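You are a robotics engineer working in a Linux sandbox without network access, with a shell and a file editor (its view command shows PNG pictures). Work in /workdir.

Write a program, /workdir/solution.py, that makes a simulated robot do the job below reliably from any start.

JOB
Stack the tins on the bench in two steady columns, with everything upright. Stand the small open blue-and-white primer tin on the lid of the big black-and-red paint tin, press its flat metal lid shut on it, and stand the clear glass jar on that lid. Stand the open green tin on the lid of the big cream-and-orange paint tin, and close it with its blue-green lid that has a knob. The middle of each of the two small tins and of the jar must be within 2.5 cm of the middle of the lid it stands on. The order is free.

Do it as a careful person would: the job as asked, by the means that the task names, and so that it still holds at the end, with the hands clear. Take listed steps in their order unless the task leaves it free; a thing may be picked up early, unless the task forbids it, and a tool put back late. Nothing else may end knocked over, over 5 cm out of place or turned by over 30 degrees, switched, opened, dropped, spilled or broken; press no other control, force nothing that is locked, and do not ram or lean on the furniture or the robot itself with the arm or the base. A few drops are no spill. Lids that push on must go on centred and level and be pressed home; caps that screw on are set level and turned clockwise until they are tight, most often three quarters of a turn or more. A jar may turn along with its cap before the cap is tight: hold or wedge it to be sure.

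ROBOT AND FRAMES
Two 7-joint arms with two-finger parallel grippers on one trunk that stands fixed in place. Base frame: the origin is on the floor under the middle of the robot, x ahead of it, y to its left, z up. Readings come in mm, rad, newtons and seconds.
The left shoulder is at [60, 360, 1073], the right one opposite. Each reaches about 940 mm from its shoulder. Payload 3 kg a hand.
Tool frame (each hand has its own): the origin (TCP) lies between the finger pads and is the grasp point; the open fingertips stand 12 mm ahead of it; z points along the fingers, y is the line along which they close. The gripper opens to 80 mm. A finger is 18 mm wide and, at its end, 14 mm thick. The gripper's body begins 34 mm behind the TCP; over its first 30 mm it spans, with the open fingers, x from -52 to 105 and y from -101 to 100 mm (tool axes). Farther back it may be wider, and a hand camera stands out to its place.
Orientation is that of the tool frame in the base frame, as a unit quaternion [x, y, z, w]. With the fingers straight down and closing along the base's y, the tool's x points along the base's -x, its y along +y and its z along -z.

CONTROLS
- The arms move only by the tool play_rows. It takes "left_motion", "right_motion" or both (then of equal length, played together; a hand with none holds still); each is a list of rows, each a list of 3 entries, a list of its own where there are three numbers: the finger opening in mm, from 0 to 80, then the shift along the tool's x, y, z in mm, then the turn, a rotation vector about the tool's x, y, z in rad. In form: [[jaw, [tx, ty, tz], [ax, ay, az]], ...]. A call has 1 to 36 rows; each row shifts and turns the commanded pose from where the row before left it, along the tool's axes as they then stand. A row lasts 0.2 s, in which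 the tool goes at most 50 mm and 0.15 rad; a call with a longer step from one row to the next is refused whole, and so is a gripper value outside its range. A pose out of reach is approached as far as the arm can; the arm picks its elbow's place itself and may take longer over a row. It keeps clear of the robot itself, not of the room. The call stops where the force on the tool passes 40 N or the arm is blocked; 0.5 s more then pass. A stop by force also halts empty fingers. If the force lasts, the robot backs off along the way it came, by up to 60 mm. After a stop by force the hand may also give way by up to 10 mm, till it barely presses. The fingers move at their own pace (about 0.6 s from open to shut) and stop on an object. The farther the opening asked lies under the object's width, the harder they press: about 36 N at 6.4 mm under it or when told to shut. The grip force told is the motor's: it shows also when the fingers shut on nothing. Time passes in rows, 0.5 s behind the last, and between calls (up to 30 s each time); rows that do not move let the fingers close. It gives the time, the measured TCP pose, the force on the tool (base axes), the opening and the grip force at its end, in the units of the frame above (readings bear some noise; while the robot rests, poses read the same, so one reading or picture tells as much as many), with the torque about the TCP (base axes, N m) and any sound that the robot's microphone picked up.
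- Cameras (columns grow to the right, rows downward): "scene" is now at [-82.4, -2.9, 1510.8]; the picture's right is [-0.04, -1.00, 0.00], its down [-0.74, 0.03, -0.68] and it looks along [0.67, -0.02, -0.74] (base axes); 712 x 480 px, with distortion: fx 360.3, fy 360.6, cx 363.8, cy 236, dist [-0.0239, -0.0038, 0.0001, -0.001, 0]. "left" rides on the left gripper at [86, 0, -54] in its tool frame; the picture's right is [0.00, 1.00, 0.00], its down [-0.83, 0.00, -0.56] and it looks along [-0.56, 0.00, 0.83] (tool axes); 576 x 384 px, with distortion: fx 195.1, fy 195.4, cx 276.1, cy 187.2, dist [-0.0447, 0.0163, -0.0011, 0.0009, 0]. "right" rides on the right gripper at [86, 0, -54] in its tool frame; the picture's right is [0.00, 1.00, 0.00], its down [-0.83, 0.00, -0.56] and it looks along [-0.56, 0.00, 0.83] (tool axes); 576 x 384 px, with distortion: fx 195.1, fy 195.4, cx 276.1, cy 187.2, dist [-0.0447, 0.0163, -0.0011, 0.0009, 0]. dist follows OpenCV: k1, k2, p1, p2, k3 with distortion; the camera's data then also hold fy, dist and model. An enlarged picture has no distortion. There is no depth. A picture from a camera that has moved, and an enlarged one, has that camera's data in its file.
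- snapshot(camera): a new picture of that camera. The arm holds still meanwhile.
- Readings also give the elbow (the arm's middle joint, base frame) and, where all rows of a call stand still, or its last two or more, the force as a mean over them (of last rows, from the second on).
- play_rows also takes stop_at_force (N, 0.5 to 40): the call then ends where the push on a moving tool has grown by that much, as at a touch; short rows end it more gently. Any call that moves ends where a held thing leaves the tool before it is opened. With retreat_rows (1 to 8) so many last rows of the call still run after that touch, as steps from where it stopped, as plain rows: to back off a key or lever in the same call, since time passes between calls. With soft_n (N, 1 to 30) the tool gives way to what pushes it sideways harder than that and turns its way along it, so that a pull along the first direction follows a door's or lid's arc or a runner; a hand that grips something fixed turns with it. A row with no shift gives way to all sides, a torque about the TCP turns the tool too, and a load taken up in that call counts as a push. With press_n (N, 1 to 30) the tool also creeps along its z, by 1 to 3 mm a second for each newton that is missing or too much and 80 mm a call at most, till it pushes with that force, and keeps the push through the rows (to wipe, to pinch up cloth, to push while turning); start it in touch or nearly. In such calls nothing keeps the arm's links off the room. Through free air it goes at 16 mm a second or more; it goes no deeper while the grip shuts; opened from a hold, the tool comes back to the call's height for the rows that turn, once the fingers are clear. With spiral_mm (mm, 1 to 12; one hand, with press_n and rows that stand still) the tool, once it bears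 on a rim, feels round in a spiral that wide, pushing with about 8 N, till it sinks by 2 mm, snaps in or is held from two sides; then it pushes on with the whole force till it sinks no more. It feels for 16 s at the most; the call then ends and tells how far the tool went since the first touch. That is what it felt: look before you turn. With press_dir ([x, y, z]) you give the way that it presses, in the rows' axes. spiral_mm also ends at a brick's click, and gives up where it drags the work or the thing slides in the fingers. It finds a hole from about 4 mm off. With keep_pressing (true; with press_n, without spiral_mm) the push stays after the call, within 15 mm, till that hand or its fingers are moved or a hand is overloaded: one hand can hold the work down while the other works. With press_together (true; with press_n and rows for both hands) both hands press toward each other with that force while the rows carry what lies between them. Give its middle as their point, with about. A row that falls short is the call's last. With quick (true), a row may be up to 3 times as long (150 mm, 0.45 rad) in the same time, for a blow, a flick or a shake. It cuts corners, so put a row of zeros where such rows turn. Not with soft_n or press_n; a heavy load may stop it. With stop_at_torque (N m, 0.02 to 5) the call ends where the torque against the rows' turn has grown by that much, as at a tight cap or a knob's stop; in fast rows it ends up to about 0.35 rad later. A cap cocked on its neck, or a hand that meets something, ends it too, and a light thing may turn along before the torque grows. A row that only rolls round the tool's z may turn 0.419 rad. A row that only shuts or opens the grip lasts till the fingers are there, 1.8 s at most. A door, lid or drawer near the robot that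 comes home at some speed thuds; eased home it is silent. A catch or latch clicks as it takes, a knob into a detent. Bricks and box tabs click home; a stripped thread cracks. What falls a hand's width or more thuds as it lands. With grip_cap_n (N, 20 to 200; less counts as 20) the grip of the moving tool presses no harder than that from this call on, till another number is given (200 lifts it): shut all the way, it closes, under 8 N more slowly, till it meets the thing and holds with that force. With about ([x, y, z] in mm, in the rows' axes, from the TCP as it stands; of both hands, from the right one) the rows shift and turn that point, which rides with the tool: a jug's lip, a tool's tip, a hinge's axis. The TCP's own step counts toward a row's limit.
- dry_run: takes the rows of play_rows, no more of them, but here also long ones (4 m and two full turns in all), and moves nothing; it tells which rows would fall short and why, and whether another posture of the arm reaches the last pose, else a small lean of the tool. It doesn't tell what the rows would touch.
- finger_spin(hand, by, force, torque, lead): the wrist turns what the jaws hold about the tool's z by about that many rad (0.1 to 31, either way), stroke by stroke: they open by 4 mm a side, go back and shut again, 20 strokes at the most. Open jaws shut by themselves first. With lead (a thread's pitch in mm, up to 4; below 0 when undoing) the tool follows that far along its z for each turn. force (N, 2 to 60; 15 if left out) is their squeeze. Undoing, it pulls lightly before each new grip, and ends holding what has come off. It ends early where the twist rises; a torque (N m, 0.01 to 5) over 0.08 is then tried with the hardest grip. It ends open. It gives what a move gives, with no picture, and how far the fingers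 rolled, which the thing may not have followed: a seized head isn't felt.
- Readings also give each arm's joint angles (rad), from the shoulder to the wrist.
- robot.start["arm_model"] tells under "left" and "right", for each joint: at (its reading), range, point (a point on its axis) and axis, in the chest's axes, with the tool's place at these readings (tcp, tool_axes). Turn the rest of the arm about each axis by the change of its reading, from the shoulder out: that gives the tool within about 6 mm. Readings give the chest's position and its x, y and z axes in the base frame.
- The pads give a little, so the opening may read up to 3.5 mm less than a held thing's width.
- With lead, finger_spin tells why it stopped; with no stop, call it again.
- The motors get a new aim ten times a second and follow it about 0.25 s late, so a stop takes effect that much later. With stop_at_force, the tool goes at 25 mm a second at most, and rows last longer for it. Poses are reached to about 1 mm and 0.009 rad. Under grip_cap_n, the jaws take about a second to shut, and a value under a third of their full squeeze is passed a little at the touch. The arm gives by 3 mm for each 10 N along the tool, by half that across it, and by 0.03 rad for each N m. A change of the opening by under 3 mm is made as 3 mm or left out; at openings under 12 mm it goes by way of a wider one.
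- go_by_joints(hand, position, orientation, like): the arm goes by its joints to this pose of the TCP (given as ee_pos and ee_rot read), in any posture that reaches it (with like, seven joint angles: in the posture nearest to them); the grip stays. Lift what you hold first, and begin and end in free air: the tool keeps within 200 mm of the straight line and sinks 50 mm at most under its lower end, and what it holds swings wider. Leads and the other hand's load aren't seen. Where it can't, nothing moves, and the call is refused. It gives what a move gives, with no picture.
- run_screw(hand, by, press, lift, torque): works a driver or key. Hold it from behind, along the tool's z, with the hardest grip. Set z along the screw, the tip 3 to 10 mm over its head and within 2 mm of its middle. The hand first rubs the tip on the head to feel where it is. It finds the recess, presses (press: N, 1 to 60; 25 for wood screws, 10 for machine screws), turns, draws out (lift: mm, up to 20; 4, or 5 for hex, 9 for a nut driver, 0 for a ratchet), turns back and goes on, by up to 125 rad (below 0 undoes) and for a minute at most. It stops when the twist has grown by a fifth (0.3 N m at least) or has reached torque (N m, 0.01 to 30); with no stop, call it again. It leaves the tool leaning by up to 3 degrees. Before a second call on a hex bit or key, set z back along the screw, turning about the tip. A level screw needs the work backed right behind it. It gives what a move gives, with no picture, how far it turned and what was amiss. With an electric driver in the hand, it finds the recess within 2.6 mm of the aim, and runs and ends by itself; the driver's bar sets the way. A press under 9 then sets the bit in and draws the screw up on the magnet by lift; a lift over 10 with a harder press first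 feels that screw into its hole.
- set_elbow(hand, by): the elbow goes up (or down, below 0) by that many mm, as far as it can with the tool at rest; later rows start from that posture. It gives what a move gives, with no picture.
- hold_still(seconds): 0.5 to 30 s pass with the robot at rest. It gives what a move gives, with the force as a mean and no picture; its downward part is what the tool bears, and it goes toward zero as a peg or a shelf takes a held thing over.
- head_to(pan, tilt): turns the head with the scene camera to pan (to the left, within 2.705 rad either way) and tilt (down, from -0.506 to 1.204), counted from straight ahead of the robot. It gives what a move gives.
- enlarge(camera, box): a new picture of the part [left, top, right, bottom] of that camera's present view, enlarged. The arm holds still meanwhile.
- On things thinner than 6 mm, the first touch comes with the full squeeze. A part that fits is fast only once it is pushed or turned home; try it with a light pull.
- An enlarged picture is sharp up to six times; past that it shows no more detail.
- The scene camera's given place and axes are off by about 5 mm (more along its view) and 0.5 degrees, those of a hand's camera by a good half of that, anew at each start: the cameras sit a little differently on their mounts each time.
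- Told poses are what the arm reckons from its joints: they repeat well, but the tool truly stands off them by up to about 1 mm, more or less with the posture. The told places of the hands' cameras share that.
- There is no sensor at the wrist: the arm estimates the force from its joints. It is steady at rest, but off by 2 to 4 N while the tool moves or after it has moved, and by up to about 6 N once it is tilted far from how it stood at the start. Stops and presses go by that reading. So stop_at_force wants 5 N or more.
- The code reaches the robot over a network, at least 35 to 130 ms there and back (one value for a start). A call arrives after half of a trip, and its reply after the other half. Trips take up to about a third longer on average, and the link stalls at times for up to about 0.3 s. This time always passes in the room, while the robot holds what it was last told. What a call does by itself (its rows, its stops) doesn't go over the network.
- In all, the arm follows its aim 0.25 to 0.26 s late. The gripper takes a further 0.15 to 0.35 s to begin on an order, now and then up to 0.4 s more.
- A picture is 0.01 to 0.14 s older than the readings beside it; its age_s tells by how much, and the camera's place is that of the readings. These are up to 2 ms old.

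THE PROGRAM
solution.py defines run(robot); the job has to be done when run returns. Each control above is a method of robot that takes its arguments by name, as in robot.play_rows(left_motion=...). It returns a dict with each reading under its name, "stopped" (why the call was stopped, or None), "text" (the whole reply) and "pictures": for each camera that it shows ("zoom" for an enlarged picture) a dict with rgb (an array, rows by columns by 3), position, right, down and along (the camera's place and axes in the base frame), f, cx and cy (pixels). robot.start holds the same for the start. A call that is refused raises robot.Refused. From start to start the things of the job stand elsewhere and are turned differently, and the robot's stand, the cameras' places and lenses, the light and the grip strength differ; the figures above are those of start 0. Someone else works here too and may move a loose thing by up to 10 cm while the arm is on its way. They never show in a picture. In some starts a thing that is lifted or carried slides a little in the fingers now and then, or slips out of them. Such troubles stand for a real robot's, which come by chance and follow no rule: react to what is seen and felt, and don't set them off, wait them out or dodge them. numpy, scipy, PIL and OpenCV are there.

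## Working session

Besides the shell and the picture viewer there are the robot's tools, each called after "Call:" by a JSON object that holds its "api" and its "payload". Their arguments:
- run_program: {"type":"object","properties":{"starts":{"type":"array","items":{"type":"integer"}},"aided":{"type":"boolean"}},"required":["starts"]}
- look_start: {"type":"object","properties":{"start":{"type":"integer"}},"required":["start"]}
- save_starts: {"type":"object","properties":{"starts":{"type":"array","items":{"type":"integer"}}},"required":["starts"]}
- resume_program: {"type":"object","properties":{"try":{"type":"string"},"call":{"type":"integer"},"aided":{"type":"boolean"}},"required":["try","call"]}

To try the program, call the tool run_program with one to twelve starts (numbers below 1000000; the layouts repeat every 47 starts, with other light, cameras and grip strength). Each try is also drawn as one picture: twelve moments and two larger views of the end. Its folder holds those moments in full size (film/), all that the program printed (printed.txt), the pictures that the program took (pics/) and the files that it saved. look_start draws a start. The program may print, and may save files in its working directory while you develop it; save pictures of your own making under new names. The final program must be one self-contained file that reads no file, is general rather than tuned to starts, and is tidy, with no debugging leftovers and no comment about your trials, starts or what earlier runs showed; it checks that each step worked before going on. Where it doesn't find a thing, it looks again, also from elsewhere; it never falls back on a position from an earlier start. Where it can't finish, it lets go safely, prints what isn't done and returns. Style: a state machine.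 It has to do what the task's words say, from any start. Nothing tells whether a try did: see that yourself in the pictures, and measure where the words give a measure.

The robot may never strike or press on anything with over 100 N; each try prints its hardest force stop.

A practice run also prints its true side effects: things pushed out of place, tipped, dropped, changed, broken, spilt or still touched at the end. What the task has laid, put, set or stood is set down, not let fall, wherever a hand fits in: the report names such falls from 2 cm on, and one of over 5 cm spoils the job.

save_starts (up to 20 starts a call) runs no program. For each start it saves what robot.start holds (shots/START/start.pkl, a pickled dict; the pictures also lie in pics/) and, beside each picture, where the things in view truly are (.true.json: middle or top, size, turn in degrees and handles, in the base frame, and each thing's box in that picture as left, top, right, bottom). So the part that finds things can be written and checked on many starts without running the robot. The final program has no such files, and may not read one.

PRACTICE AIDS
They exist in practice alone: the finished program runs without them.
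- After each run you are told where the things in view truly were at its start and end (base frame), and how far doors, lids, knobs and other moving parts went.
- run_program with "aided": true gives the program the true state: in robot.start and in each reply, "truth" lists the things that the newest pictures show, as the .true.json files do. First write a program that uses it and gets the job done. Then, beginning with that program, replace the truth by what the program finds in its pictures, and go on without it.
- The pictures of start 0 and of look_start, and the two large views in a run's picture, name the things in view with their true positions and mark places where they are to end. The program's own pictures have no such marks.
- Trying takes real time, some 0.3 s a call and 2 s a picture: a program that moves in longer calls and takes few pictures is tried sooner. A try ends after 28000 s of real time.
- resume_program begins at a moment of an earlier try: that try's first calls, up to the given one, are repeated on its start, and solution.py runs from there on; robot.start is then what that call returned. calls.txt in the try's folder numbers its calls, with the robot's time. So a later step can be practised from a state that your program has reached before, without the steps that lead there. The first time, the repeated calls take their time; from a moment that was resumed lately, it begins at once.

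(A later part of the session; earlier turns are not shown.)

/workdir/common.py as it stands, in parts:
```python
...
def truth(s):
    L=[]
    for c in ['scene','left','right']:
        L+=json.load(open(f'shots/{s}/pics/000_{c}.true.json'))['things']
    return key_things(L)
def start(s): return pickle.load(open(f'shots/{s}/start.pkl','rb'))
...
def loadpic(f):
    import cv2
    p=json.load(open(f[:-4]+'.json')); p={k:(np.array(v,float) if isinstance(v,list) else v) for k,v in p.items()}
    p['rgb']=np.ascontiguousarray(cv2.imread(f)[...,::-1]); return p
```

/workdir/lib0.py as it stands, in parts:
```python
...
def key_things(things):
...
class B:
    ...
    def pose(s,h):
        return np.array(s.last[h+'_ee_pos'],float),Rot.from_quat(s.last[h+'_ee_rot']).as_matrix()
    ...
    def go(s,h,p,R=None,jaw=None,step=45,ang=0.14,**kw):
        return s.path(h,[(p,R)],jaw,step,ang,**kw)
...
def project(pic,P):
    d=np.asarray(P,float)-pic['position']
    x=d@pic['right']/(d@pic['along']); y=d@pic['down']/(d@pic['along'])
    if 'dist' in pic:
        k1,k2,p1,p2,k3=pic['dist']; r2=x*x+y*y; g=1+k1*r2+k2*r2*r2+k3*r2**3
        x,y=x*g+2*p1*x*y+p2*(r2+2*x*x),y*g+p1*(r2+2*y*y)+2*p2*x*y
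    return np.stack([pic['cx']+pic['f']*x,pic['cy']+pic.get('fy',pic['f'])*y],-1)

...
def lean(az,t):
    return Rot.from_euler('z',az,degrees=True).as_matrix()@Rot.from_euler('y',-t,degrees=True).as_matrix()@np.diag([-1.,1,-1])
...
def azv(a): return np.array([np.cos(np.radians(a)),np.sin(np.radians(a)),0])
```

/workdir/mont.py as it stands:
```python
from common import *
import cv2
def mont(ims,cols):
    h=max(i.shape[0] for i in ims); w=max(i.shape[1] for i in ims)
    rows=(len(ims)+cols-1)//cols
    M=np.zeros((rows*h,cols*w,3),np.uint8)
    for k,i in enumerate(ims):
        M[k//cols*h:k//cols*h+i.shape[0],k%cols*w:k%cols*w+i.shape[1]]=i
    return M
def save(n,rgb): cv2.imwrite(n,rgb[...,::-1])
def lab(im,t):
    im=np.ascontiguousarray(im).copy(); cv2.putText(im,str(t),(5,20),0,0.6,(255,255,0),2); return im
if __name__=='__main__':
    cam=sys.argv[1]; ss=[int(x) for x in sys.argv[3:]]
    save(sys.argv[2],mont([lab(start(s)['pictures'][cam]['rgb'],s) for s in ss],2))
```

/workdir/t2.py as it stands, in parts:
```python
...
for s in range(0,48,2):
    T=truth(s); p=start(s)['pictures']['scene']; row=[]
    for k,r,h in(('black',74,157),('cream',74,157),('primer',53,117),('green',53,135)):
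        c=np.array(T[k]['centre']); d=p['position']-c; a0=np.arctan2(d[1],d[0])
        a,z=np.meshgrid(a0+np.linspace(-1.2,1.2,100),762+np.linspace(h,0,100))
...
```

View /workdir/v/a.png

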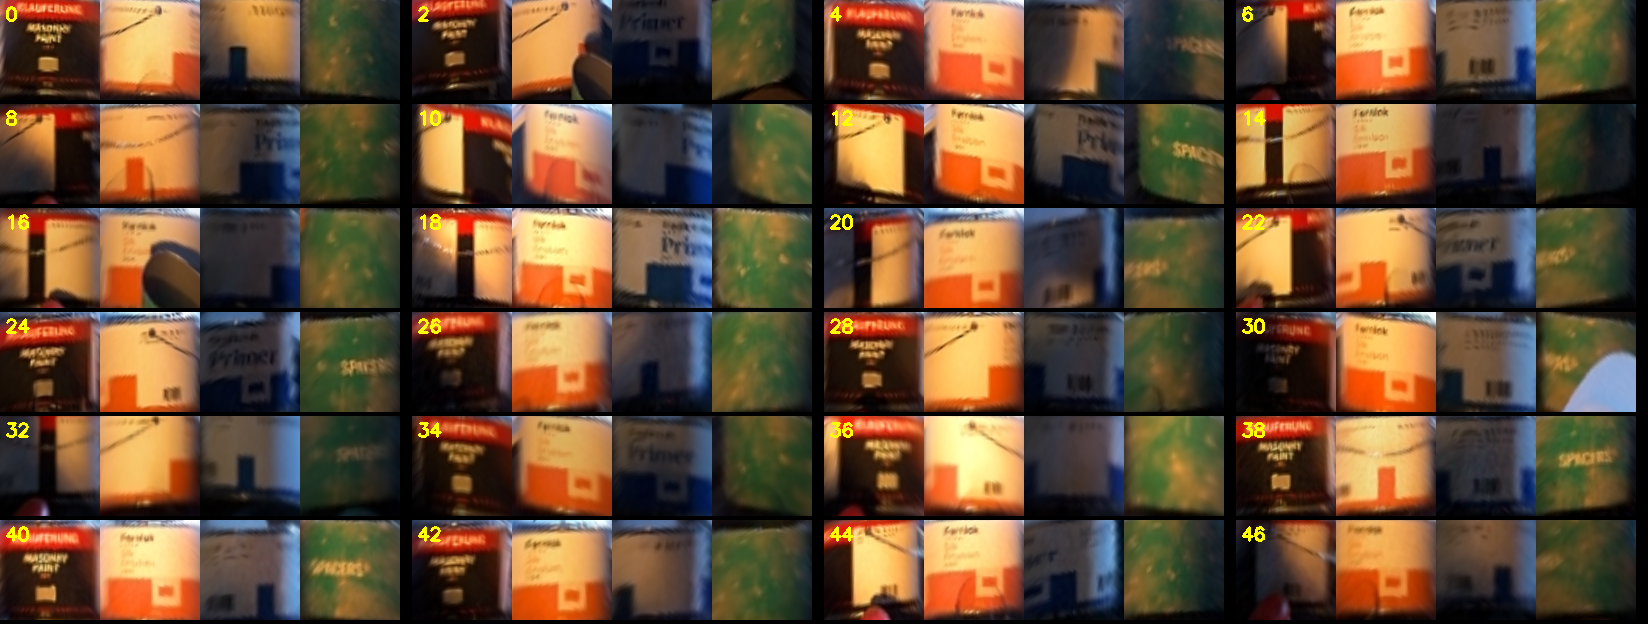

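View /workdir/v/b.png

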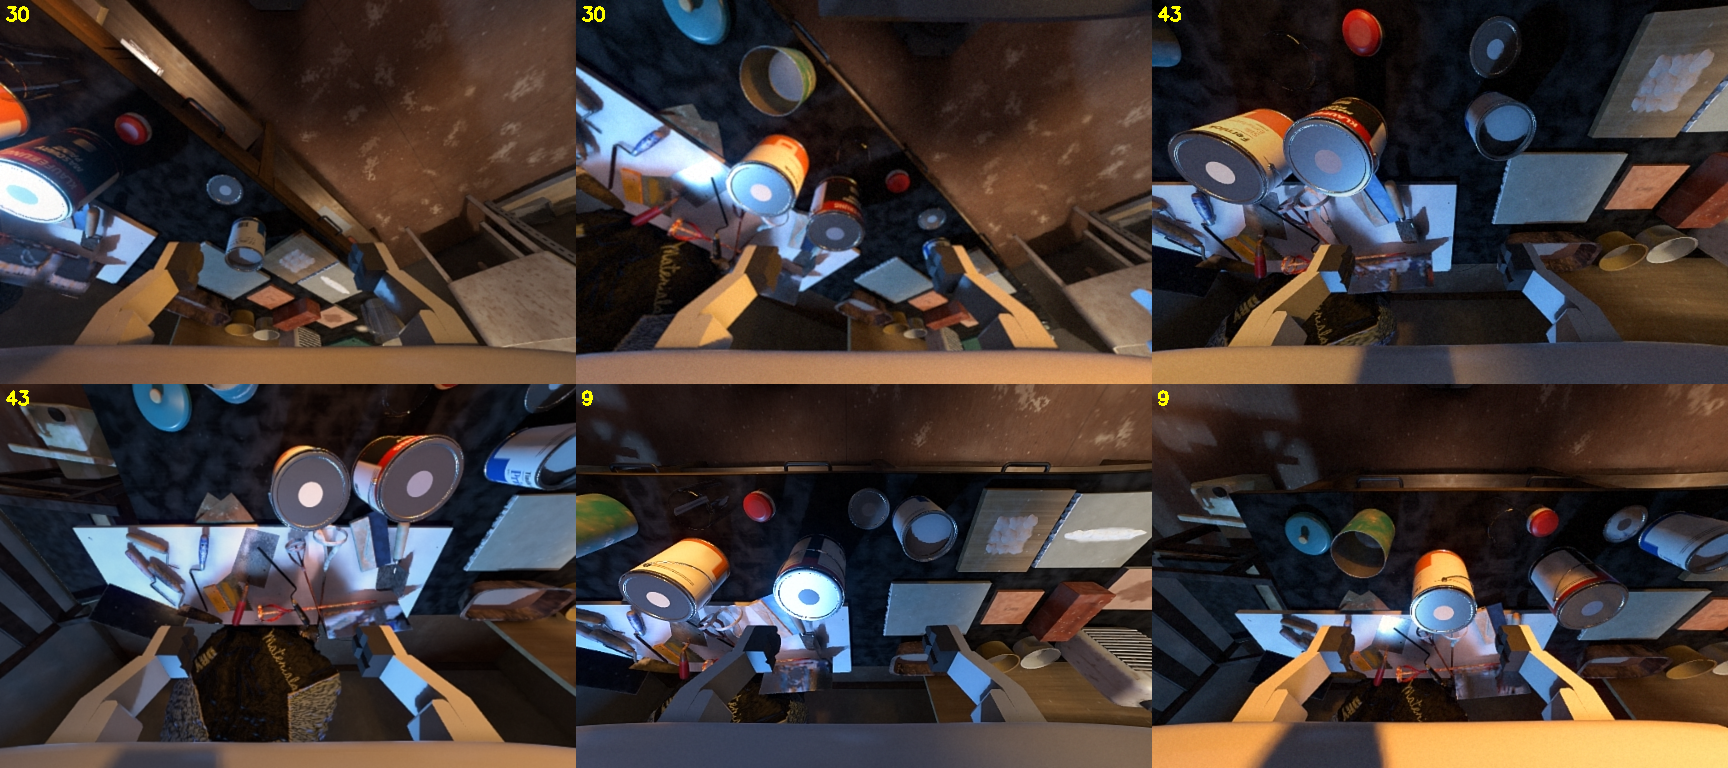

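```bash
cd /workdir; cat > t3.py <<'E'
from mont import *
from lib0 import *
ims=[]
def rect(p,c,z,half=80,res=0.4):
    g=np.arange(-half,half,res); X,Y=np.meshgrid(c[0]+g,c[1]+g,indexing='ij')
    uv=project(p,np.stack([X,Y,np.full_like(X,z)],-1)).astype('f')
    im=cv2.remap(p['rgb'],uv[...,0],uv[...,1],1); im=(255*(im/255.)**0.6).astype('u1')
    for r in range(-80,80,10):
        cv2.line(im,(int((r+half)/res),197),(int((r+half)/res),203),(0,255,0)); cv2.line(im,(197,int((r+half)/res)),(203,int((r+half)/res)),(0,255,0))
    return im
for f,c,z in[('004_start0/pics/015_zoom',(650,347.5),765.5),('004_start0/pics/018_zoom',(801,225.5),879),('004_start0/pics/022_zoom',(618,-153.5),872),('004_start0/pics/025_zoom',(643,-310.5),897),('004_start0/pics/028_zoom',(670,-452.5),778),('004_start0/pics/012_zoom',(812,47),923),('004_start0/pics/006_zoom',(622,-155),872),('004_start0/pics/014_left',(630,108),815)]:
    ims.append(rect(loadpic('runs/'+f+'.png'),c,z))
save('v/a.png',mont(ims,4))
E
python3 t3.py
```

```text
(no output)
```

View /workdir/v/a.png

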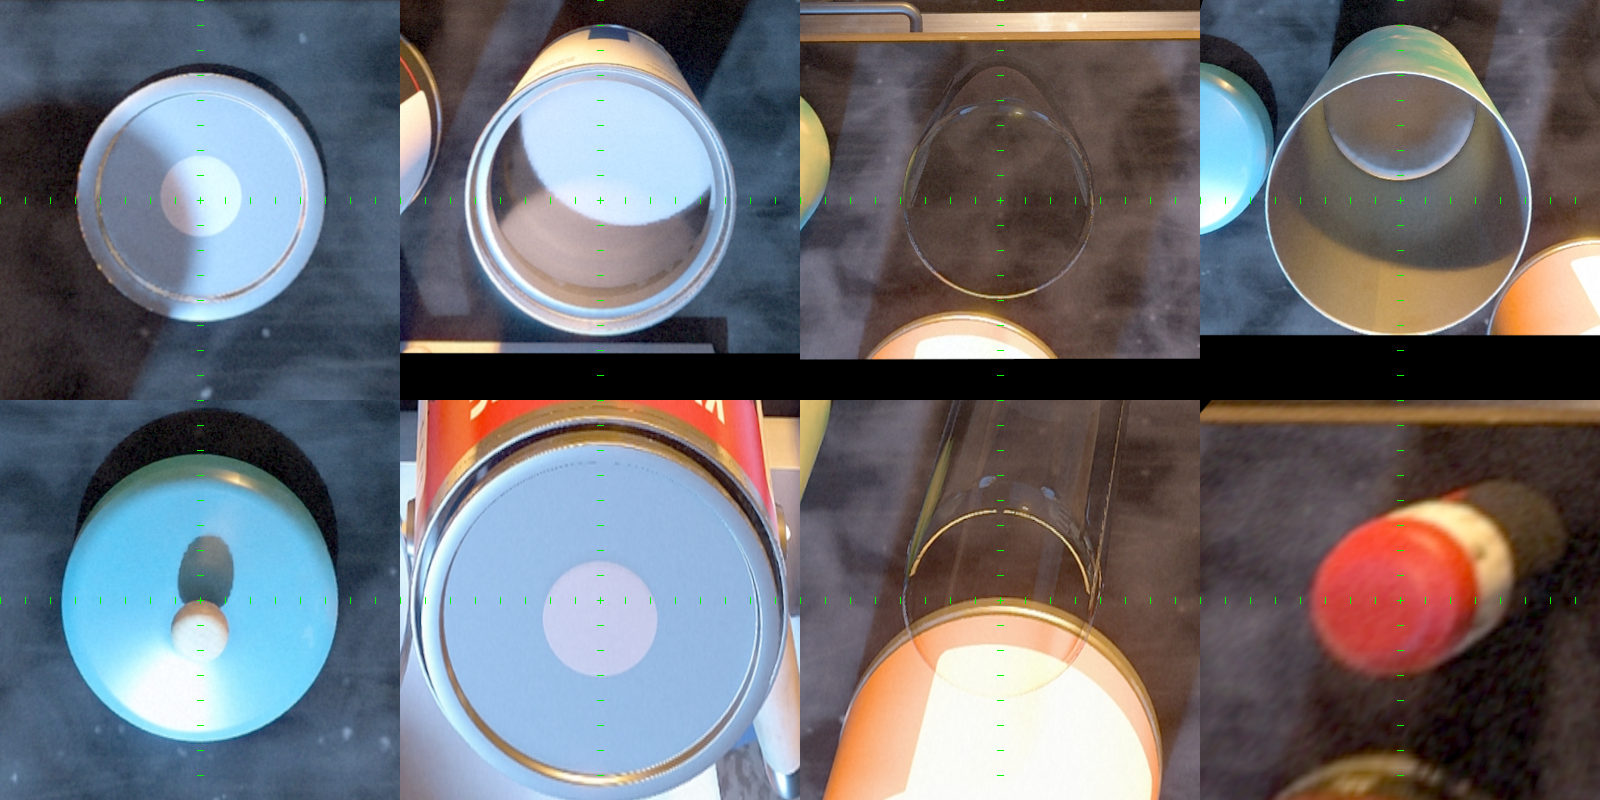

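```bash
cd /workdir; cat > vis.py <<'E'
import cv2
import numpy as np
from collections import namedtuple
from scipy import ndimage
BENCH=762.
UP=np.array([0,0,1.])
Shape=namedtuple('Shape','radius height rings wall')
SHAPES={
 'big':Shape(74.,161.,((23.,160.),(63.,161.),(70.,161.),(74.,157.)),157.),
 'primer':Shape(53.,117.,((53.3,117.),(45.5,116.)),117.),
 'green':Shape(53.,135.,((52.7,135.),),135.),
 'jar':Shape(38.,110.,((37.3,110.),),110.),
 'flid':Shape(52.5,3.5,((49.5,3.5),(42.,3.),(16.3,2.)),0.),
 'klid':Shape(56.,44.,((55.5,16.),(11.,40.)),16.),
 'timer':Shape(31.,58.,((31.,53.),),53.),
}
class View:
    def __init__(s,pic):
        s.rgb=pic['rgb']; s.eye=np.array(pic['position'],float)
        s.axes=np.array([pic['right'],pic['down'],pic['along']],float)
        s.f=np.array([pic['f'],pic.get('fy',pic['f'])]); s.c=np.array([pic['cx'],pic['cy']]); s.dist=pic.get('dist')
        s.tone=np.sqrt(s.rgb.astype(np.float32)+4)*16
    def project(s,P):
        d=(np.asarray(P,np.float32)-s.eye.astype('f'))@s.axes.T.astype('f')
        depth=np.maximum(d[...,2],1e-3)
        x,y=np.clip(d[...,0]/depth,-2.2,2.2),np.clip(d[...,1]/depth,-2.2,2.2)
        if s.dist is not None:
            k1,k2,p1,p2,k3=map(float,s.dist); r2=np.minimum(x*x+y*y,3.6); g=1+r2*(k1+r2*(k2+r2*k3))
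            x,y=x*g+2*p1*x*y+p2*(r2+2*x*x),y*g+p1*(r2+2*y*y)+2*p2*x*y
        return (np.stack([x,y],-1)*s.f+s.c).astype(np.float32)
    def plane(s,xs,ys,z):
        X,Y=np.meshgrid(xs,ys); uv=s.project(np.stack([X,Y,np.full_like(X,z)],-1))
        h,w=s.rgb.shape[:2]
        ok=(uv[...,0]>1)&(uv[...,0]<w-2)&(uv[...,1]>1)&(uv[...,1]<h-2)
        return cv2.remap(s.tone,uv,None,cv2.INTER_LINEAR,borderMode=cv2.BORDER_REPLICATE),ok
def edge_field(im,sigma,floor):
    im=cv2.GaussianBlur(im,(0,0),sigma)
    gx,gy=cv2.Scharr(im,-1,1,0,scale=1/32),cv2.Scharr(im,-1,0,1,scale=1/32)
    t=np.stack([(gx*gx-gy*gy).mean(-1),(2*gx*gy).mean(-1),(gx*gx+gy*gy).mean(-1)],-1)
    t=cv2.GaussianBlur(t,(0,0),sigma)
    return t[...,:2]/(t[...,2:]+floor**2)
def ring_kernel(r):
    g=np.arange(-int(r)-2,int(r)+3); X,Y=np.meshgrid(g,g); w=np.clip(1-abs(np.hypot(X,Y)-r),0,1); w/=w.sum()
    return w,np.arctan2(Y,X)
def ring_map(field,r):
    w,a=ring_kernel(r); c,s=field[...,0],field[...,1]; m=np.hypot(c,s)+1e-6
    f=lambda i,k: cv2.filter2D(i,-1,(w*k).astype('f'),borderType=cv2.BORDER_CONSTANT)
    return 0.6*(f(c,np.cos(2*a))+f(s,np.sin(2*a)))+0.4*(f((c*c-s*s)/m,np.cos(4*a))+f(2*c*s/m,np.sin(4*a)))
def peaks(S,xs,ys,n,sep):
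    m=(S==ndimage.maximum_filter(S,sep))&(S>0); i,j=np.nonzero(m); o=np.argsort(-S[i,j])[:n]
    return [(float(S[i[k],j[k]]),np.array([xs[j[k]],ys[i[k]]])) for k in o]
E
cat > t4.py <<'E'
from common import *
from vis import *
import time
res=2.5; xs=np.arange(0,1100,res); ys=np.arange(-1000,1000,res)
for s in range(0,52,3):
    T=truth(s); V=[View(p) for p in start(s)['pictures'].values()]; t0=time.time()
    F={}
    def fld(i,z):
        z=round(z/6)*6
        if (i,z) not in F:
            im,ok=V[i].plane(xs,ys,BENCH+z); F[i,z]=edge_field(im,0.7,2.0)*ok[...,None]
        return F[i,z]
    out=''
    for k,sh in SHAPES.items():
        M=[np.mean([ring_map(fld(i,z),r/res) for r,z in sh.rings],0) for i in range(3)]
        M=[cv2.GaussianBlur(cv2.dilate(m,cv2.getStructuringElement(2,(9,9) if i==0 else (5,5))),(0,0),1) for i,m in enumerate(M)]
        S=np.sqrt(np.mean(np.maximum(M,0)**2,0))
        tr=[T[n]['centre'][:2] for n in (['black','cream'] if k=='big' else [k]) if n in T]
        if not tr: out+=' %s    -    '%k; continue
        P=peaks(S,xs,ys,30,15)
        good=[max([v for v,p in P if np.linalg.norm(p-t)<15]+[0]) for t in tr]
        bad=max(v for v,p in P if min(np.linalg.norm(p-t) for t in tr)>=15)
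        out+=' %s %.2f/%.2f'%(k,min(good),bad)
    print('%2d'%s,out,'%.1f'%(time.time()-t0))
E
python3 t4.py
```

```text
 0  big 0.63/0.21 primer 0.71/0.47 green 0.64/0.67 jar 0.00/0.54 flid 0.60/0.31 klid 0.64/0.34 timer 0.82/0.57 3.7
 3  big 0.68/0.22 primer 0.77/0.48 green 0.63/0.68 jar 0.28/0.57 flid 0.65/0.34 klid 0.67/0.35 timer    -     3.5
 6  big 0.54/0.23 primer 0.51/0.58 green 0.81/0.55 jar 0.00/0.56 flid 0.76/0.33 klid 0.60/0.47 timer 0.79/0.54 3.6
 9  big 0.69/0.23 primer 0.63/0.48 green 0.70/0.63 jar 0.00/0.55 flid 0.66/0.33 klid 0.62/0.31 timer 0.83/0.56 3.6
12  big 0.63/0.19 primer 0.68/0.48 green 0.71/0.58 jar 0.00/0.52 flid 0.63/0.32 klid 0.64/0.32 timer 0.84/0.57 3.5
15  big 0.59/0.20 primer 0.72/0.55 green 0.84/0.69 jar 0.40/0.64 flid 0.74/0.37 klid 0.72/0.43 timer 0.81/0.56 3.4
18  big 0.52/0.25 primer 0.49/0.60 green 0.85/0.49 jar 0.26/0.55 flid 0.77/0.37 klid 0.67/0.43 timer 0.86/0.55 3.2
21  big 0.67/0.22 primer 0.74/0.48 green 0.71/0.68 jar 0.00/0.54 flid 0.62/0.33 klid 0.60/0.37 timer 0.81/0.58 3.2
24  big 0.65/0.24 primer 0.69/0.62 green 0.82/0.66 jar 0.32/0.53 flid 0.72/0.35 klid 0.64/0.40 timer    -     3.2
27  big 0.56/0.24 primer 0.69/0.56 green 0.79/0.59 jar 0.00/0.52 flid 0.57/0.33 klid 0.63/0.27 timer 0.81/0.56 3.3
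30  big 0.63/0.20 primer 0.51/0.50 green 0.70/0.52 jar 0.00/0.54 flid 0.72/0.32 klid 0.27/0.40 timer    -     3.3
33  big 0.69/0.26 primer 0.71/0.54 green 0.79/0.68 jar 0.25/0.51 flid 0.60/0.38 klid 0.74/0.38 timer    -     3.4
36  big 0.62/0.22 primer 0.69/0.55 green 0.79/0.67 jar 0.00/0.52 flid 0.59/0.36 klid 0.59/0.35 timer    -     3.3
39  big 0.73/0.29 primer 0.60/0.50 green 0.67/0.58 jar 0.24/0.52 flid 0.52/0.34 klid 0.59/0.31 timer    -     3.2
42  big 0.70/0.21 primer 0.75/0.50 green 0.66/0.66 jar 0.00/0.59 flid 0.67/0.33 klid 0.61/0.35 timer    -     3.2
45  big 0.71/0.21 primer 0.67/0.50 green 0.71/0.64 jar 0.00/0.50 flid 0.65/0.31 klid 0.59/0.37 timer    -     3.2
48  big 0.67/0.22 primer 0.65/0.49 green 0.67/0.57 jar 0.00/0.56 flid 0.77/0.31 klid 0.62/0.45 timer    -     3.2
51  big 0.66/0.24 primer 0.75/0.47 green 0.67/0.76 jar 0.28/0.57 flid 0.62/0.33 klid 0.61/0.40 timer    -     3.3
```

```bash
cd /workdir; cat > e7.py <<'E'
def run(robot):
    b=B(robot); T=key_things(robot.start['truth']); D=[]
    mount={}
    for h in('left','right'):
        p,R=b.pose(h); c=robot.start['pictures'][h]
        mount[h]=(R.T@(c['position']-p),{k:R.T@c[k] for k in('right','down','along')})
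    def cam(h):
        c=dict(robot.start['pictures'][h])
        if h!='scene':
            p,R=b.pose(h); c['position']=p+R@mount[h][0]; c.update({k:R@v for k,v in mount[h][1].items()})
        return c
    def zoom(h,P,k,tag):
        c=cam(h); H,W=c['rgb'].shape[:2]; u,v=project(c,P); w,hh=W/k,H/k
        l=int(np.clip(u-w/2,0,W-w)); t=int(np.clip(v-hh/2,0,H-hh))
        r=robot.enlarge(camera=h,box=[l,t,l+int(w),t+int(hh)]) if k>1 else robot.snapshot(camera=h)
        T.update(key_things(r['truth'])); D.append((tag,h,k,r['pictures']['zoom' if k>1 else h],dict(T),b.pose(h) if h!='scene' else None))
    C=lambda k:np.array(T[k]['centre'])
    zoom('scene',C('jar')+[30,60,0],3,'jar')
    for k in('primer','green','flid','klid','black','cream','jar'): zoom('scene',C(k),5,k)
    zoom('right',C('jar')+[20,40,0],2.5,'jar'); zoom('left',C('jar')+[20,40,0],2.5,'jar')
    for k in('primer','flid','jar','green','klid'):
        c=C(k); h='left' if c[1]>100 else 'right'; sh=np.array([60,360 if h=='left' else -360]); az=np.degrees(np.arctan2(*(c[:2]-sh)[::-1]))
        top=T[k]['foot_top_z'][1]
        p,R=b.pose(h); b.go(h,np.r_[p[:2],1060],R)
        views=[(az,15,0,top+130)]
        if k in('flid',): views=[(az-80,0,0,960),(az+80,0,0,960),(az,15,70,960),(az,-10,0,1000)]
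        if k in('green',): views=[(az-80,0,0,1030),(az+80,0,0,1030),(az,15,70,1030),(az,-10,0,1070)]
        for a,t,back,z in views:
            P=np.r_[c[:2],max(z,960)]-azv(a)*back
            b.go(h,P+[0,0,max(0,1030-P[2])],lean(a,t)); b.go(h,P,lean(a,t))
            zoom(h,C(k)+[0,0,0.25*(top-762)],1.7,k+'_hover')
        zoom(h,c,1,k+'_wide')
    pickle.dump(D,open('data.pkl','wb'))
E
cat lib0.py e7.py > solution.py
```

```text
(no output)
```

Call:
{"api": "run_program", "payload": {"starts": [2,4,9,15,16,25,28,32,34,43], "aided": true}}

```text
start 2: the program ran to its end; ended at 50 s after 53 calls; force stops 0; side effects: none; picture: runs/010_start2/film.png
truly, at the start (base frame, mm): primer tin middle [743.0, 279.0, 820.0], turned -82.0 degrees; lid middle [810.0, 100.0, 921.0], turned -90.0 degrees; lid middle [650.0, 400.0, 764.0], turned -90.0 degrees; brush jar middle [653.0, -4.0, 817.0], turned -53.0 degrees; spacer tin middle [625.0, -179.0, 829.0], turned 56.0 degrees; lid middle [831.0, -133.0, 921.0], turned 3.0 degrees; lid middle [670.0, -400.0, 784.0], turned -90.0 degrees; dial middle [630.0, 160.0, 810.0], turned to 0.0 degrees (shut 0.0, open 355.0); setting timer middle [630.0, 160.0, 779.0], turned -90.0 degrees; emulsion tin middle [831.0, -133.0, 840.0], turned 3.0 degrees; masonry paint tin middle [810.0, 100.0, 840.0], turned -90.0 degrees
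truly, at the end (base frame, mm): primer tin middle [743.0, 279.0, 820.0], turned -82.0 degrees; lid middle [810.0, 100.0, 921.0], turned -90.0 degrees; lid middle [650.0, 400.0, 764.0], turned -90.0 degrees; brush jar middle [653.0, -4.0, 817.0], turned -53.0 degrees; spacer tin middle [625.0, -179.0, 829.0], turned 56.0 degrees; lid middle [831.0, -133.0, 921.0], turned 3.0 degrees; lid middle [670.0, -400.0, 784.0], turned -90.0 degrees; dial middle [630.0, 160.0, 810.0], turned to 0.0 degrees (shut 0.0, open 355.0); tan rag middle [913.0, -314.0, 765.0], its own corners [[938.0, -222.0, 769.0], [859.0, -345.0, 763.0], [940.0, -402.0, 767.0], [860.0, -282.0, 763.0]], 62% lying open; setting timer middle [630.0, 160.0, 779.0], turned -90.0 degrees; emulsion tin middle [831.0, -133.0, 840.0], turned 3.0 degrees; masonry paint tin middle [810.0, 100.0, 840.0], turned -90.0 degrees; safety drawer middle [785.0, -232.0, 634.0], slid to 0.0 (shut 0.0, open 330.0); short jointer middle [1024.0, -533.0, 792.0], turned 67.0 degrees; fixings drawer middle [785.0, 242.0, 634.0], slid to 0.0 (shut 0.0, open 330.0); plywood spot board middle [710.0, 760.0, 773.0], turned -90.0 degrees
truly, parts that move: dial turns from 0 (shut) to 355 (open) degrees: 0 at the start, 0 to 0 on the way, 0 at the end; fixings drawer slides from 0 (shut) to 330 (open) mm: 0 at the start, 0 to 0 on the way, 0 at the end; safety drawer slides from 0 (shut) to 330 (open) mm: 0 at the start, 0 to 0 on the way, 0 at the end

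start 4: the program ran to its end; ended at 44 s after 53 calls; force stops 0; side effects: none; picture: runs/010_start4/film.png
truly, at the start (base frame, mm): primer tin middle [604.0, 206.0, 820.0], turned 21.0 degrees; lid middle [593.0, 42.0, 921.0], turned -84.0 degrees; lid middle [450.0, 350.0, 764.0], turned -90.0 degrees; brush jar middle [457.0, -227.0, 817.0], turned 109.0 degrees; spacer tin middle [600.0, -309.0, 829.0], turned -95.0 degrees; lid middle [630.0, -150.0, 921.0], turned -90.0 degrees; lid middle [470.0, -450.0, 784.0], turned -90.0 degrees; dial middle [430.0, 110.0, 810.0], turned to 0.0 degrees (shut 0.0, open 355.0); masonry paint tin middle [593.0, 42.0, 840.0], turned -84.0 degrees; setting timer middle [430.0, 110.0, 779.0], turned -90.0 degrees; emulsion tin middle [630.0, -150.0, 840.0], turned -90.0 degrees
truly, at the end (base frame, mm): primer tin middle [604.0, 206.0, 820.0], turned 21.0 degrees; lid middle [593.0, 42.0, 921.0], turned -84.0 degrees; lid middle [450.0, 350.0, 764.0], turned -90.0 degrees; brush jar middle [457.0, -227.0, 817.0], turned 109.0 degrees; spacer tin middle [600.0, -309.0, 829.0], turned -95.0 degrees; lid middle [630.0, -150.0, 921.0], turned -90.0 degrees; lid middle [470.0, -450.0, 784.0], turned -90.0 degrees; dial middle [430.0, 110.0, 810.0], turned to 0.0 degrees (shut 0.0, open 355.0); tan rag middle [713.0, -364.0, 765.0], its own corners [[738.0, -272.0, 769.0], [659.0, -394.0, 763.0], [740.0, -452.0, 767.0], [660.0, -332.0, 763.0]], 62% lying open; setting timer middle [430.0, 110.0, 779.0], turned -90.0 degrees; emulsion tin middle [630.0, -150.0, 840.0], turned -90.0 degrees; masonry paint tin middle [593.0, 42.0, 840.0], turned -84.0 degrees; safety drawer middle [585.0, -282.0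, 634.0], slid to 0.0 (shut 0.0, open 330.0); short jointer middle [824.0, -583.0, 792.0], turned 67.0 degrees; fixings drawer middle [585.0, 192.0, 634.0], slid to 0.0 (shut 0.0, open 330.0); plywood spot board middle [510.0, 710.0, 773.0], turned -90.0 degrees
truly, parts that move: dial turns from 0 (shut) to 355 (open) degrees: 0 at the start, 0 to 0 on the way, 0 at the end; fixings drawer slides from 0 (shut) to 330 (open) mm: 0 at the start, 0 to 0 on the way, 0 at the end; safety drawer slides from 0 (shut) to 330 (open) mm: 0 at the start, 0 to 0 on the way, 0 at the end

start 9: the program ran to its end; ended at 47 s after 53 calls; force stops 0; side effects: none; picture: runs/010_start9/film.png
truly, at the start (base frame, mm): primer tin middle [621.0, 512.0, 820.0], turned 88.0 degrees; lid middle [736.0, 269.0, 921.0], turned 85.0 degrees; lid middle [600.0, 400.0, 764.0], turned -90.0 degrees; brush jar middle [567.0, 57.0, 817.0], turned -35.0 degrees; spacer tin middle [612.0, -235.0, 829.0], turned 104.0 degrees; lid middle [745.0, -65.0, 921.0], turned 0.0 degrees; lid middle [620.0, -400.0, 784.0], turned -90.0 degrees; masonry paint tin middle [736.0, 269.0, 840.0], turned 85.0 degrees; dial middle [580.0, 160.0, 810.0], turned to 0.0 degrees (shut 0.0, open 355.0); emulsion tin middle [745.0, -65.0, 840.0], turned 0.0 degrees; setting timer middle [580.0, 160.0, 779.0], turned -90.0 degrees
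truly, at the end (base frame, mm): primer tin middle [621.0, 512.0, 820.0], turned 88.0 degrees; lid middle [736.0, 269.0, 921.0], turned 85.0 degrees; lid middle [600.0, 400.0, 764.0], turned -90.0 degrees; brush jar middle [567.0, 57.0, 817.0], turned -35.0 degrees; spacer tin middle [612.0, -235.0, 829.0], turned 104.0 degrees; lid middle [745.0, -65.0, 921.0], turned 0.0 degrees; lid middle [620.0, -400.0, 784.0], turned -90.0 degrees; masonry paint tin middle [736.0, 269.0, 840.0], turned 85.0 degrees; dial middle [580.0, 160.0, 810.0], turned to 0.0 degrees (shut 0.0, open 355.0); tan rag middle [863.0, -313.0, 765.0], its own corners [[888.0, -222.0, 769.0], [809.0, -344.0, 763.0], [890.0, -402.0, 767.0], [810.0, -282.0, 763.0]], 62% lying open; setting timer middle [580.0, 160.0, 779.0], turned -90.0 degrees; emulsion tin middle [745.0, -65.0, 840.0], turned 0.0 degrees; safety drawer middle [735.0, -232.0, 634.0], slid to 0.0 (shut 0.0, open 330.0); short jointer middle [974.0, -533.0, 792.0], turned 67.0 degrees; fixings drawer middle [735.0, 242.0, 634.0], slid to 0.0 (shut 0.0, open 330.0); plywood spot board middle [660.0, 760.0, 773.0], turned -90.0 degrees
truly, parts that move: dial turns from 0 (shut) to 355 (open) degrees: 0 at the start, 0 to 0 on the way, 0 at the end; fixings drawer slides from 0 (shut) to 330 (open) mm: 0 at the start, 0 to 0 on the way, 0 at the end; safety drawer slides from 0 (shut) to 330 (open) mm: 0 at the start, 0 to 0 on the way, 0 at the end

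start 15: the program ran to its end; ended at 48 s after 53 calls; force stops 0; side effects: none; picture: runs/010_start15/film.png
truly, at the start (base frame, mm): primer tin middle [793.0, 299.0, 820.0], turned 143.0 degrees; lid middle [769.0, 125.0, 921.0], turned 168.0 degrees; lid middle [650.0, 450.0, 764.0], turned -90.0 degrees; brush jar middle [601.0, -214.0, 817.0], turned -6.0 degrees; spacer tin middle [628.0, -67.0, 829.0], turned 60.0 degrees; lid middle [830.0, -50.0, 921.0], turned -90.0 degrees; lid middle [670.0, -350.0, 784.0], turned -90.0 degrees; dial middle [630.0, 210.0, 810.0], turned to 0.0 degrees (shut 0.0, open 355.0); setting timer middle [630.0, 210.0, 779.0], turned -90.0 degrees
truly, at the end (base frame, mm): primer tin middle [793.0, 299.0, 820.0], turned 143.0 degrees; lid middle [769.0, 125.0, 921.0], turned 168.0 degrees; lid middle [650.0, 450.0, 764.0], turned -90.0 degrees; brush jar middle [601.0, -214.0, 817.0], turned -6.0 degrees; spacer tin middle [628.0, -67.0, 829.0], turned 60.0 degrees; lid middle [830.0, -50.0, 921.0], turned -90.0 degrees; lid middle [670.0, -350.0, 784.0], turned -90.0 degrees; dial middle [630.0, 210.0, 810.0], turned to 0.0 degrees (shut 0.0, open 355.0); tan rag middle [913.0, -264.0, 765.0], its own corners [[938.0, -172.0, 769.0], [859.0, -295.0, 763.0], [940.0, -352.0, 767.0], [860.0, -232.0, 763.0]], 62% lying open; setting timer middle [630.0, 210.0, 779.0], turned -90.0 degrees; emulsion tin middle [830.0, -50.0, 840.0], turned -90.0 degrees; safety drawer middle [785.0, -182.0, 634.0], slid to 0.0 (shut 0.0, open 330.0); masonry paint tin middle [769.0, 125.0, 840.0], turned 168.0 degrees; short jointer middle [1024.0, -483.0, 792.0], turned 67.0 degrees; fixings drawer middle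 [785.0, 292.0, 634.0], slid to 0.0 (shut 0.0, open 330.0); plywood spot board middle [710.0, 810.0, 773.0], turned -90.0 degrees
truly, parts that move: dial turns from 0 (shut) to 355 (open) degrees: 0 at the start, 0 to 0 on the way, 0 at the end; fixings drawer slides from 0 (shut) to 330 (open) mm: 0 at the start, 0 to 0 on the way, 0 at the end; safety drawer slides from 0 (shut) to 330 (open) mm: 0 at the start, 0 to 0 on the way, 0 at the end

start 16: the program ran to its end; ended at 44 s after 53 calls; force stops 0; side effects: none; picture: runs/010_start16/film.png
truly, at the start (base frame, mm): primer tin middle [771.0, 324.0, 820.0], turned 29.0 degrees; lid middle [723.0, 140.0, 921.0], turned 82.0 degrees; lid middle [600.0, 350.0, 764.0], turned -90.0 degrees; brush jar middle [561.0, -312.0, 817.0], turned 125.0 degrees; spacer tin middle [606.0, -161.0, 829.0], turned 45.0 degrees; lid middle [780.0, -150.0, 921.0], turned -90.0 degrees; lid middle [620.0, -450.0, 784.0], turned -90.0 degrees
truly, at the end (base frame, mm): primer tin middle [771.0, 324.0, 820.0], turned 29.0 degrees; lid middle [723.0, 140.0, 921.0], turned 82.0 degrees; lid middle [600.0, 350.0, 764.0], turned -90.0 degrees; brush jar middle [561.0, -312.0, 817.0], turned 125.0 degrees; spacer tin middle [606.0, -161.0, 829.0], turned 45.0 degrees; lid middle [780.0, -150.0, 921.0], turned -90.0 degrees; lid middle [620.0, -450.0, 784.0], turned -90.0 degrees; masonry paint tin middle [723.0, 140.0, 840.0], turned 82.0 degrees; dial middle [580.0, 110.0, 810.0], turned to 0.0 degrees (shut 0.0, open 355.0); tan rag middle [863.0, -364.0, 765.0], its own corners [[888.0, -272.0, 769.0], [809.0, -395.0, 763.0], [890.0, -452.0, 767.0], [810.0, -332.0, 763.0]], 62% lying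 open; setting timer middle [580.0, 110.0, 779.0], turned -90.0 degrees; emulsion tin middle [780.0, -150.0, 840.0], turned -90.0 degrees; safety drawer middle [735.0, -282.0, 634.0], slid to 0.0 (shut 0.0, open 330.0); short jointer middle [974.0, -583.0, 792.0], turned 67.0 degrees; fixings drawer middle [735.0, 192.0, 634.0], slid to 0.0 (shut 0.0, open 330.0); plywood spot board middle [660.0, 710.0, 773.0], turned -90.0 degrees
truly, parts that move: dial turns from 0 (shut) to 355 (open) degrees: 0 at the start, 0 to 0 on the way, 0 at the end; fixings drawer slides from 0 (shut) to 330 (open) mm: 0 at the start, 0 to 0 on the way, 0 at the end; safety drawer slides from 0 (shut) to 330 (open) mm: 0 at the start, 0 to 0 on the way, 0 at the end

start 25: the program ran to its end; ended at 48 s after 53 calls; force stops 0; side effects: none; picture: runs/010_start25/film.png
truly, at the start (base frame, mm): primer tin middle [793.0, 358.0, 820.0], turned -5.0 degrees; lid middle [732.0, 94.0, 921.0], turned -173.0 degrees; lid middle [600.0, 400.0, 764.0], turned -90.0 degrees; brush jar middle [642.0, -135.0, 817.0], turned -160.0 degrees; spacer tin middle [680.0, -250.0, 829.0], turned -90.0 degrees; lid middle [780.0, -100.0, 921.0], turned -90.0 degrees; lid middle [620.0, -400.0, 784.0], turned -90.0 degrees; dial middle [580.0, 160.0, 810.0], turned to 0.0 degrees (shut 0.0, open 355.0)
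truly, at the end (base frame, mm): primer tin middle [793.0, 358.0, 820.0], turned -5.0 degrees; lid middle [732.0, 94.0, 921.0], turned -173.0 degrees; lid middle [600.0, 400.0, 764.0], turned -90.0 degrees; brush jar middle [642.0, -135.0, 817.0], turned -160.0 degrees; spacer tin middle [680.0, -250.0, 829.0], turned -90.0 degrees; lid middle [780.0, -100.0, 921.0], turned -90.0 degrees; lid middle [620.0, -400.0, 784.0], turned -90.0 degrees; dial middle [580.0, 160.0, 810.0], turned to 0.0 degrees (shut 0.0, open 355.0); tan rag middle [863.0, -314.0, 765.0], its own corners [[888.0, -222.0, 769.0], [809.0, -345.0, 763.0], [890.0, -402.0, 767.0], [810.0, -282.0, 763.0]], 62% lying open; setting timer middle [580.0, 160.0, 779.0], turned -90.0 degrees; emulsion tin middle [780.0, -100.0, 840.0], turned -90.0 degrees; masonry paint tin middle [732.0, 94.0, 840.0], turned -173.0 degrees; safety drawer middle [735.0, -232.0, 634.0], slid to 0.0 (shut 0.0, open 330.0); short jointer middle [974.0, -533.0, 792.0], turned 67.0 degrees; fixings drawer middle [735.0, 242.0, 634.0], slid to 0.0 (shut 0.0, open 330.0); plywood spot board middle [660.0, 760.0, 773.0], turned -90.0 degrees
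truly, parts that move: dial turns from 0 (shut) to 355 (open) degrees: 0 at the start, 0 to 0 on the way, 0 at the end; fixings drawer slides from 0 (shut) to 330 (open) mm: 0 at the start, 0 to 0 on the way, 0 at the end; safety drawer slides from 0 (shut) to 330 (open) mm: 0 at the start, 0 to 0 on the way, 0 at the end

start 28: the program ran to its end; ended at 46 s after 53 calls; force stops 0; side effects: none; picture: runs/010_start28/film.png
truly, at the start (base frame, mm): primer tin middle [726.0, 373.0, 820.0], turned -179.0 degrees; lid middle [742.0, 101.0, 921.0], turned -86.0 degrees; lid middle [600.0, 350.0, 764.0], turned -90.0 degrees; brush jar middle [585.0, -219.0, 817.0], turned 5.0 degrees; spacer tin middle [715.0, -319.0, 829.0], turned 85.0 degrees; lid middle [724.0, -78.0, 921.0], turned -4.0 degrees; lid middle [620.0, -450.0, 784.0], turned -90.0 degrees; dial middle [580.0, 110.0, 810.0], turned to 0.0 degrees (shut 0.0, open 355.0); masonry paint tin middle [742.0, 101.0, 840.0], turned -86.0 degrees; setting timer middle [580.0, 110.0, 779.0], turned -90.0 degrees
truly, at the end (base frame, mm): primer tin middle [726.0, 373.0, 820.0], turned -179.0 degrees; lid middle [742.0, 101.0, 921.0], turned -86.0 degrees; lid middle [600.0, 350.0, 764.0], turned -90.0 degrees; brush jar middle [585.0, -219.0, 817.0], turned 5.0 degrees; spacer tin middle [715.0, -319.0, 829.0], turned 85.0 degrees; lid middle [724.0, -78.0, 921.0], turned -4.0 degrees; lid middle [620.0, -450.0, 784.0], turned -90.0 degrees; dial middle [580.0, 110.0, 810.0], turned to 0.0 degrees (shut 0.0, open 355.0); tan rag middle [863.0, -364.0, 765.0], its own corners [[888.0, -272.0, 769.0], [809.0, -395.0, 763.0], [890.0, -452.0, 767.0], [810.0, -332.0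, 763.0]], 62% lying open; setting timer middle [580.0, 110.0, 779.0], turned -90.0 degrees; masonry paint tin middle [742.0, 101.0, 840.0], turned -86.0 degrees; safety drawer middle [735.0, -282.0, 634.0], slid to 0.0 (shut 0.0, open 330.0); short jointer middle [974.0, -583.0, 792.0], turned 67.0 degrees; emulsion tin middle [724.0, -78.0, 840.0], turned -4.0 degrees; fixings drawer middle [735.0, 192.0, 634.0], slid to 0.0 (shut 0.0, open 330.0); plywood spot board middle [660.0, 710.0, 773.0], turned -90.0 degrees
truly, parts that move: dial turns from 0 (shut) to 355 (open) degrees: 0 at the start, 0 to 0 on the way, 0 at the end; fixings drawer slides from 0 (shut) to 330 (open) mm: 0 at the start, 0 to 0 on the way, 0 at the end; safety drawer slides from 0 (shut) to 330 (open) mm: 0 at the start, 0 to 0 on the way, 0 at the end

start 32: the program ran to its end; ended at 47 s after 53 calls; force stops 0; side effects: none; picture: runs/010_start32/film.png
truly, at the start (base frame, mm): primer tin middle [759.0, 592.0, 820.0], turned 116.0 degrees; lid middle [784.0, 219.0, 921.0], turned 102.0 degrees; lid middle [650.0, 450.0, 764.0], turned -90.0 degrees; brush jar middle [613.0, -44.0, 817.0], turned -147.0 degrees; spacer tin middle [801.0, -378.0, 829.0], turned -88.0 degrees; lid middle [816.0, -38.0, 921.0], turned 8.0 degrees; lid middle [670.0, -350.0, 784.0], turned -90.0 degrees; dial middle [630.0, 210.0, 810.0], turned to 0.0 degrees (shut 0.0, open 355.0); setting timer middle [630.0, 210.0, 779.0], turned -90.0 degrees
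truly, at the end (base frame, mm): primer tin middle [759.0, 592.0, 820.0], turned 116.0 degrees; lid middle [784.0, 219.0, 921.0], turned 102.0 degrees; lid middle [650.0, 450.0, 764.0], turned -90.0 degrees; brush jar middle [613.0, -44.0, 817.0], turned -147.0 degrees; spacer tin middle [801.0, -378.0, 829.0], turned -88.0 degrees; lid middle [816.0, -38.0, 921.0], turned 8.0 degrees; lid middle [670.0, -350.0, 784.0], turned -90.0 degrees; dial middle [630.0, 210.0, 810.0], turned to 0.0 degrees (shut 0.0, open 355.0); masonry paint tin middle [784.0, 219.0, 840.0], turned 102.0 degrees; tan rag middle [913.0, -264.0, 765.0], its own corners [[938.0, -172.0, 769.0], [859.0, -295.0, 763.0], [940.0, -352.0, 767.0], [860.0, -232.0, 763.0]], 62% lying open; setting timer middle [630.0, 210.0, 779.0], turned -90.0 degrees; emulsion tin middle [816.0, -38.0, 840.0], turned 8.0 degrees; safety drawer middle [785.0, -182.0, 634.0], slid to 0.0 (shut 0.0, open 330.0); short jointer middle [1024.0, -483.0, 792.0], turned 67.0 degrees; fixings drawer middle [785.0, 292.0, 634.0], slid to 0.0 (shut 0.0, open 330.0); plywood spot board middle [710.0, 810.0, 773.0], turned -90.0 degrees
truly, parts that move: dial turns from 0 (shut) to 355 (open) degrees: 0 at the start, 0 to 0 on the way, 0 at the end; fixings drawer slides from 0 (shut) to 330 (open) mm: 0 at the start, 0 to 0 on the way, 0 at the end; safety drawer slides from 0 (shut) to 330 (open) mm: 0 at the start, 0 to 0 on the way, 0 at the end

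start 34: the program ran to its end; ended at 49 s after 53 calls; force stops 0; side effects: none; picture: runs/010_start34/film.png
truly, at the start (base frame, mm): primer tin middle [726.0, 501.0, 820.0], turned -63.0 degrees; lid middle [760.0, 100.0, 921.0], turned -90.0 degrees; lid middle [600.0, 400.0, 764.0], turned -90.0 degrees; brush jar middle [562.0, -185.0, 817.0], turned -67.0 degrees; spacer tin middle [715.0, -257.0, 829.0], turned -25.0 degrees; lid middle [780.0, -100.0, 921.0], turned -90.0 degrees; lid middle [620.0, -400.0, 784.0], turned -90.0 degrees; emulsion tin middle [780.0, -100.0, 840.0], turned -90.0 degrees
truly, at the end (base frame, mm): primer tin middle [726.0, 501.0, 820.0], turned -63.0 degrees; lid middle [760.0, 100.0, 921.0], turned -90.0 degrees; lid middle [600.0, 400.0, 764.0], turned -90.0 degrees; brush jar middle [562.0, -185.0, 817.0], turned -67.0 degrees; spacer tin middle [715.0, -257.0, 829.0], turned -25.0 degrees; lid middle [780.0, -100.0, 921.0], turned -90.0 degrees; lid middle [620.0, -400.0, 784.0], turned -90.0 degrees; dial middle [580.0, 160.0, 810.0], turned to 0.0 degrees (shut 0.0, open 355.0); tan rag middle [863.0, -314.0, 765.0], its own corners [[888.0, -222.0, 769.0], [809.0, -345.0, 763.0], [890.0, -402.0, 767.0], [810.0, -282.0, 763.0]], 62% lying open; setting timer middle [580.0, 160.0, 779.0], turned -90.0 degrees; emulsion tin middle [780.0, -100.0, 840.0], turned -90.0 degrees; masonry paint tin middle [760.0, 100.0, 840.0], turned -90.0 degrees; safety drawer middle [735.0, -232.0, 634.0], slid to 0.0 (shut 0.0, open 330.0); short jointer middle [974.0, -533.0, 792.0], turned 67.0 degrees; fixings drawer middle [735.0, 242.0, 634.0], slid to 0.0 (shut 0.0, open 330.0); plywood spot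 board middle [660.0, 760.0, 773.0], turned -90.0 degrees
truly, parts that move: dial turns from 0 (shut) to 355 (open) degrees: 0 at the start, 0 to 0 on the way, 0 at the end; fixings drawer slides from 0 (shut) to 330 (open) mm: 0 at the start, 0 to 0 on the way, 0 at the end; safety drawer slides from 0 (shut) to 330 (open) mm: 0 at the start, 0 to 0 on the way, 0 at the end

start 43: the program ran to its end; ended at 49 s after 53 calls; force stops 0; side effects: none; picture: runs/010_start43/film.png
truly, at the start (base frame, mm): primer tin middle [527.0, 407.0, 820.0], turned 70.0 degrees; lid middle [560.0, 100.0, 921.0], turned -90.0 degrees; lid middle [400.0, 400.0, 764.0], turned -90.0 degrees; brush jar middle [418.0, 54.0, 817.0], turned -30.0 degrees; spacer tin middle [375.0, -248.0, 829.0], turned 132.0 degrees; lid middle [580.0, -100.0, 921.0], turned -90.0 degrees; lid middle [420.0, -400.0, 784.0], turned -90.0 degrees; masonry paint tin middle [560.0, 100.0, 840.0], turned -90.0 degrees; dial middle [380.0, 160.0, 810.0], turned to 0.0 degrees (shut 0.0, open 355.0); setting timer middle [380.0, 160.0, 779.0], turned -90.0 degrees; emulsion tin middle [580.0, -100.0, 840.0], turned -90.0 degrees
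truly, at the end (base frame, mm): primer tin middle [527.0, 407.0, 820.0], turned 70.0 degrees; lid middle [560.0, 100.0, 921.0], turned -90.0 degrees; lid middle [400.0, 400.0, 764.0], turned -90.0 degrees; brush jar middle [418.0, 54.0, 817.0], turned -30.0 degrees; spacer tin middle [375.0, -248.0, 829.0], turned 132.0 degrees; lid middle [580.0, -100.0, 921.0], turned -90.0 degrees; lid middle [420.0, -400.0, 784.0], turned -90.0 degrees; dial middle [380.0, 160.0, 810.0], turned to 0.0 degrees (shut 0.0, open 355.0); tan rag middle [663.0, -314.0, 765.0], its own corners [[688.0, -222.0, 769.0], [609.0, -344.0, 763.0], [690.0, -402.0, 767.0], [610.0, -282.0, 763.0]], 62% lying open; setting timer middle [380.0, 160.0, 779.0], turned -90.0 degrees; emulsion tin middle [580.0, -100.0, 840.0], turned -90.0 degrees; masonry paint tin middle [560.0, 100.0, 840.0], turned -90.0 degrees; safety drawer middle [535.0, -232.0, 634.0], slid to 0.0 (shut 0.0, open 330.0); short jointer middle [774.0, -533.0, 792.0], turned 67.0 degrees; fixings drawer middle [535.0, 242.0, 634.0], slid to 0.0 (shut 0.0, open 330.0); plywood spot board middle [460.0, 760.0, 773.0], turned -90.0 degrees
truly, parts that move: dial turns from 0 (shut) to 355 (open) degrees: 0 at the start, 0 to 0 on the way, 0 at the end; fixings drawer slides from 0 (shut) to 330 (open) mm: 0 at the start, 0 to 0 on the way, 0 at the end; safety drawer slides from 0 (shut) to 330 (open) mm: 0 at the start, 0 to 0 on the way, 0 at the end
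```

```bash
cd /workdir; df -h . | tail -1; du -sh runs; cat > t5.py <<'E'
from mont import *
from vis import *
ims=[]
for f in sorted(glob.glob('runs/010_*/data.pkl')):
    for tag,h,k,pic,T,pose in pickle.load(open(f,'rb')):
        if tag in('jar','jar_hover'):
            v=View(pic); c=np.array(T['jar']['centre']); u=v.project(c); sc=v.f[0]/((c-v.eye)@v.axes[2]); r=90*sc
            M=np.array([[85/r,0,85-u[0]*85/r],[0,85/r,85-u[1]*85/r]])
            ims.append(np.clip(cv2.warpAffine(v.tone,M,(170,170))*1.3-30,0,255).astype('u1'))
save('v/a.png',mont(ims,10))
E
python3 t5.py
```

```text
/dev/vda        252G  2.0G   80G   3% /
415M	runs
```

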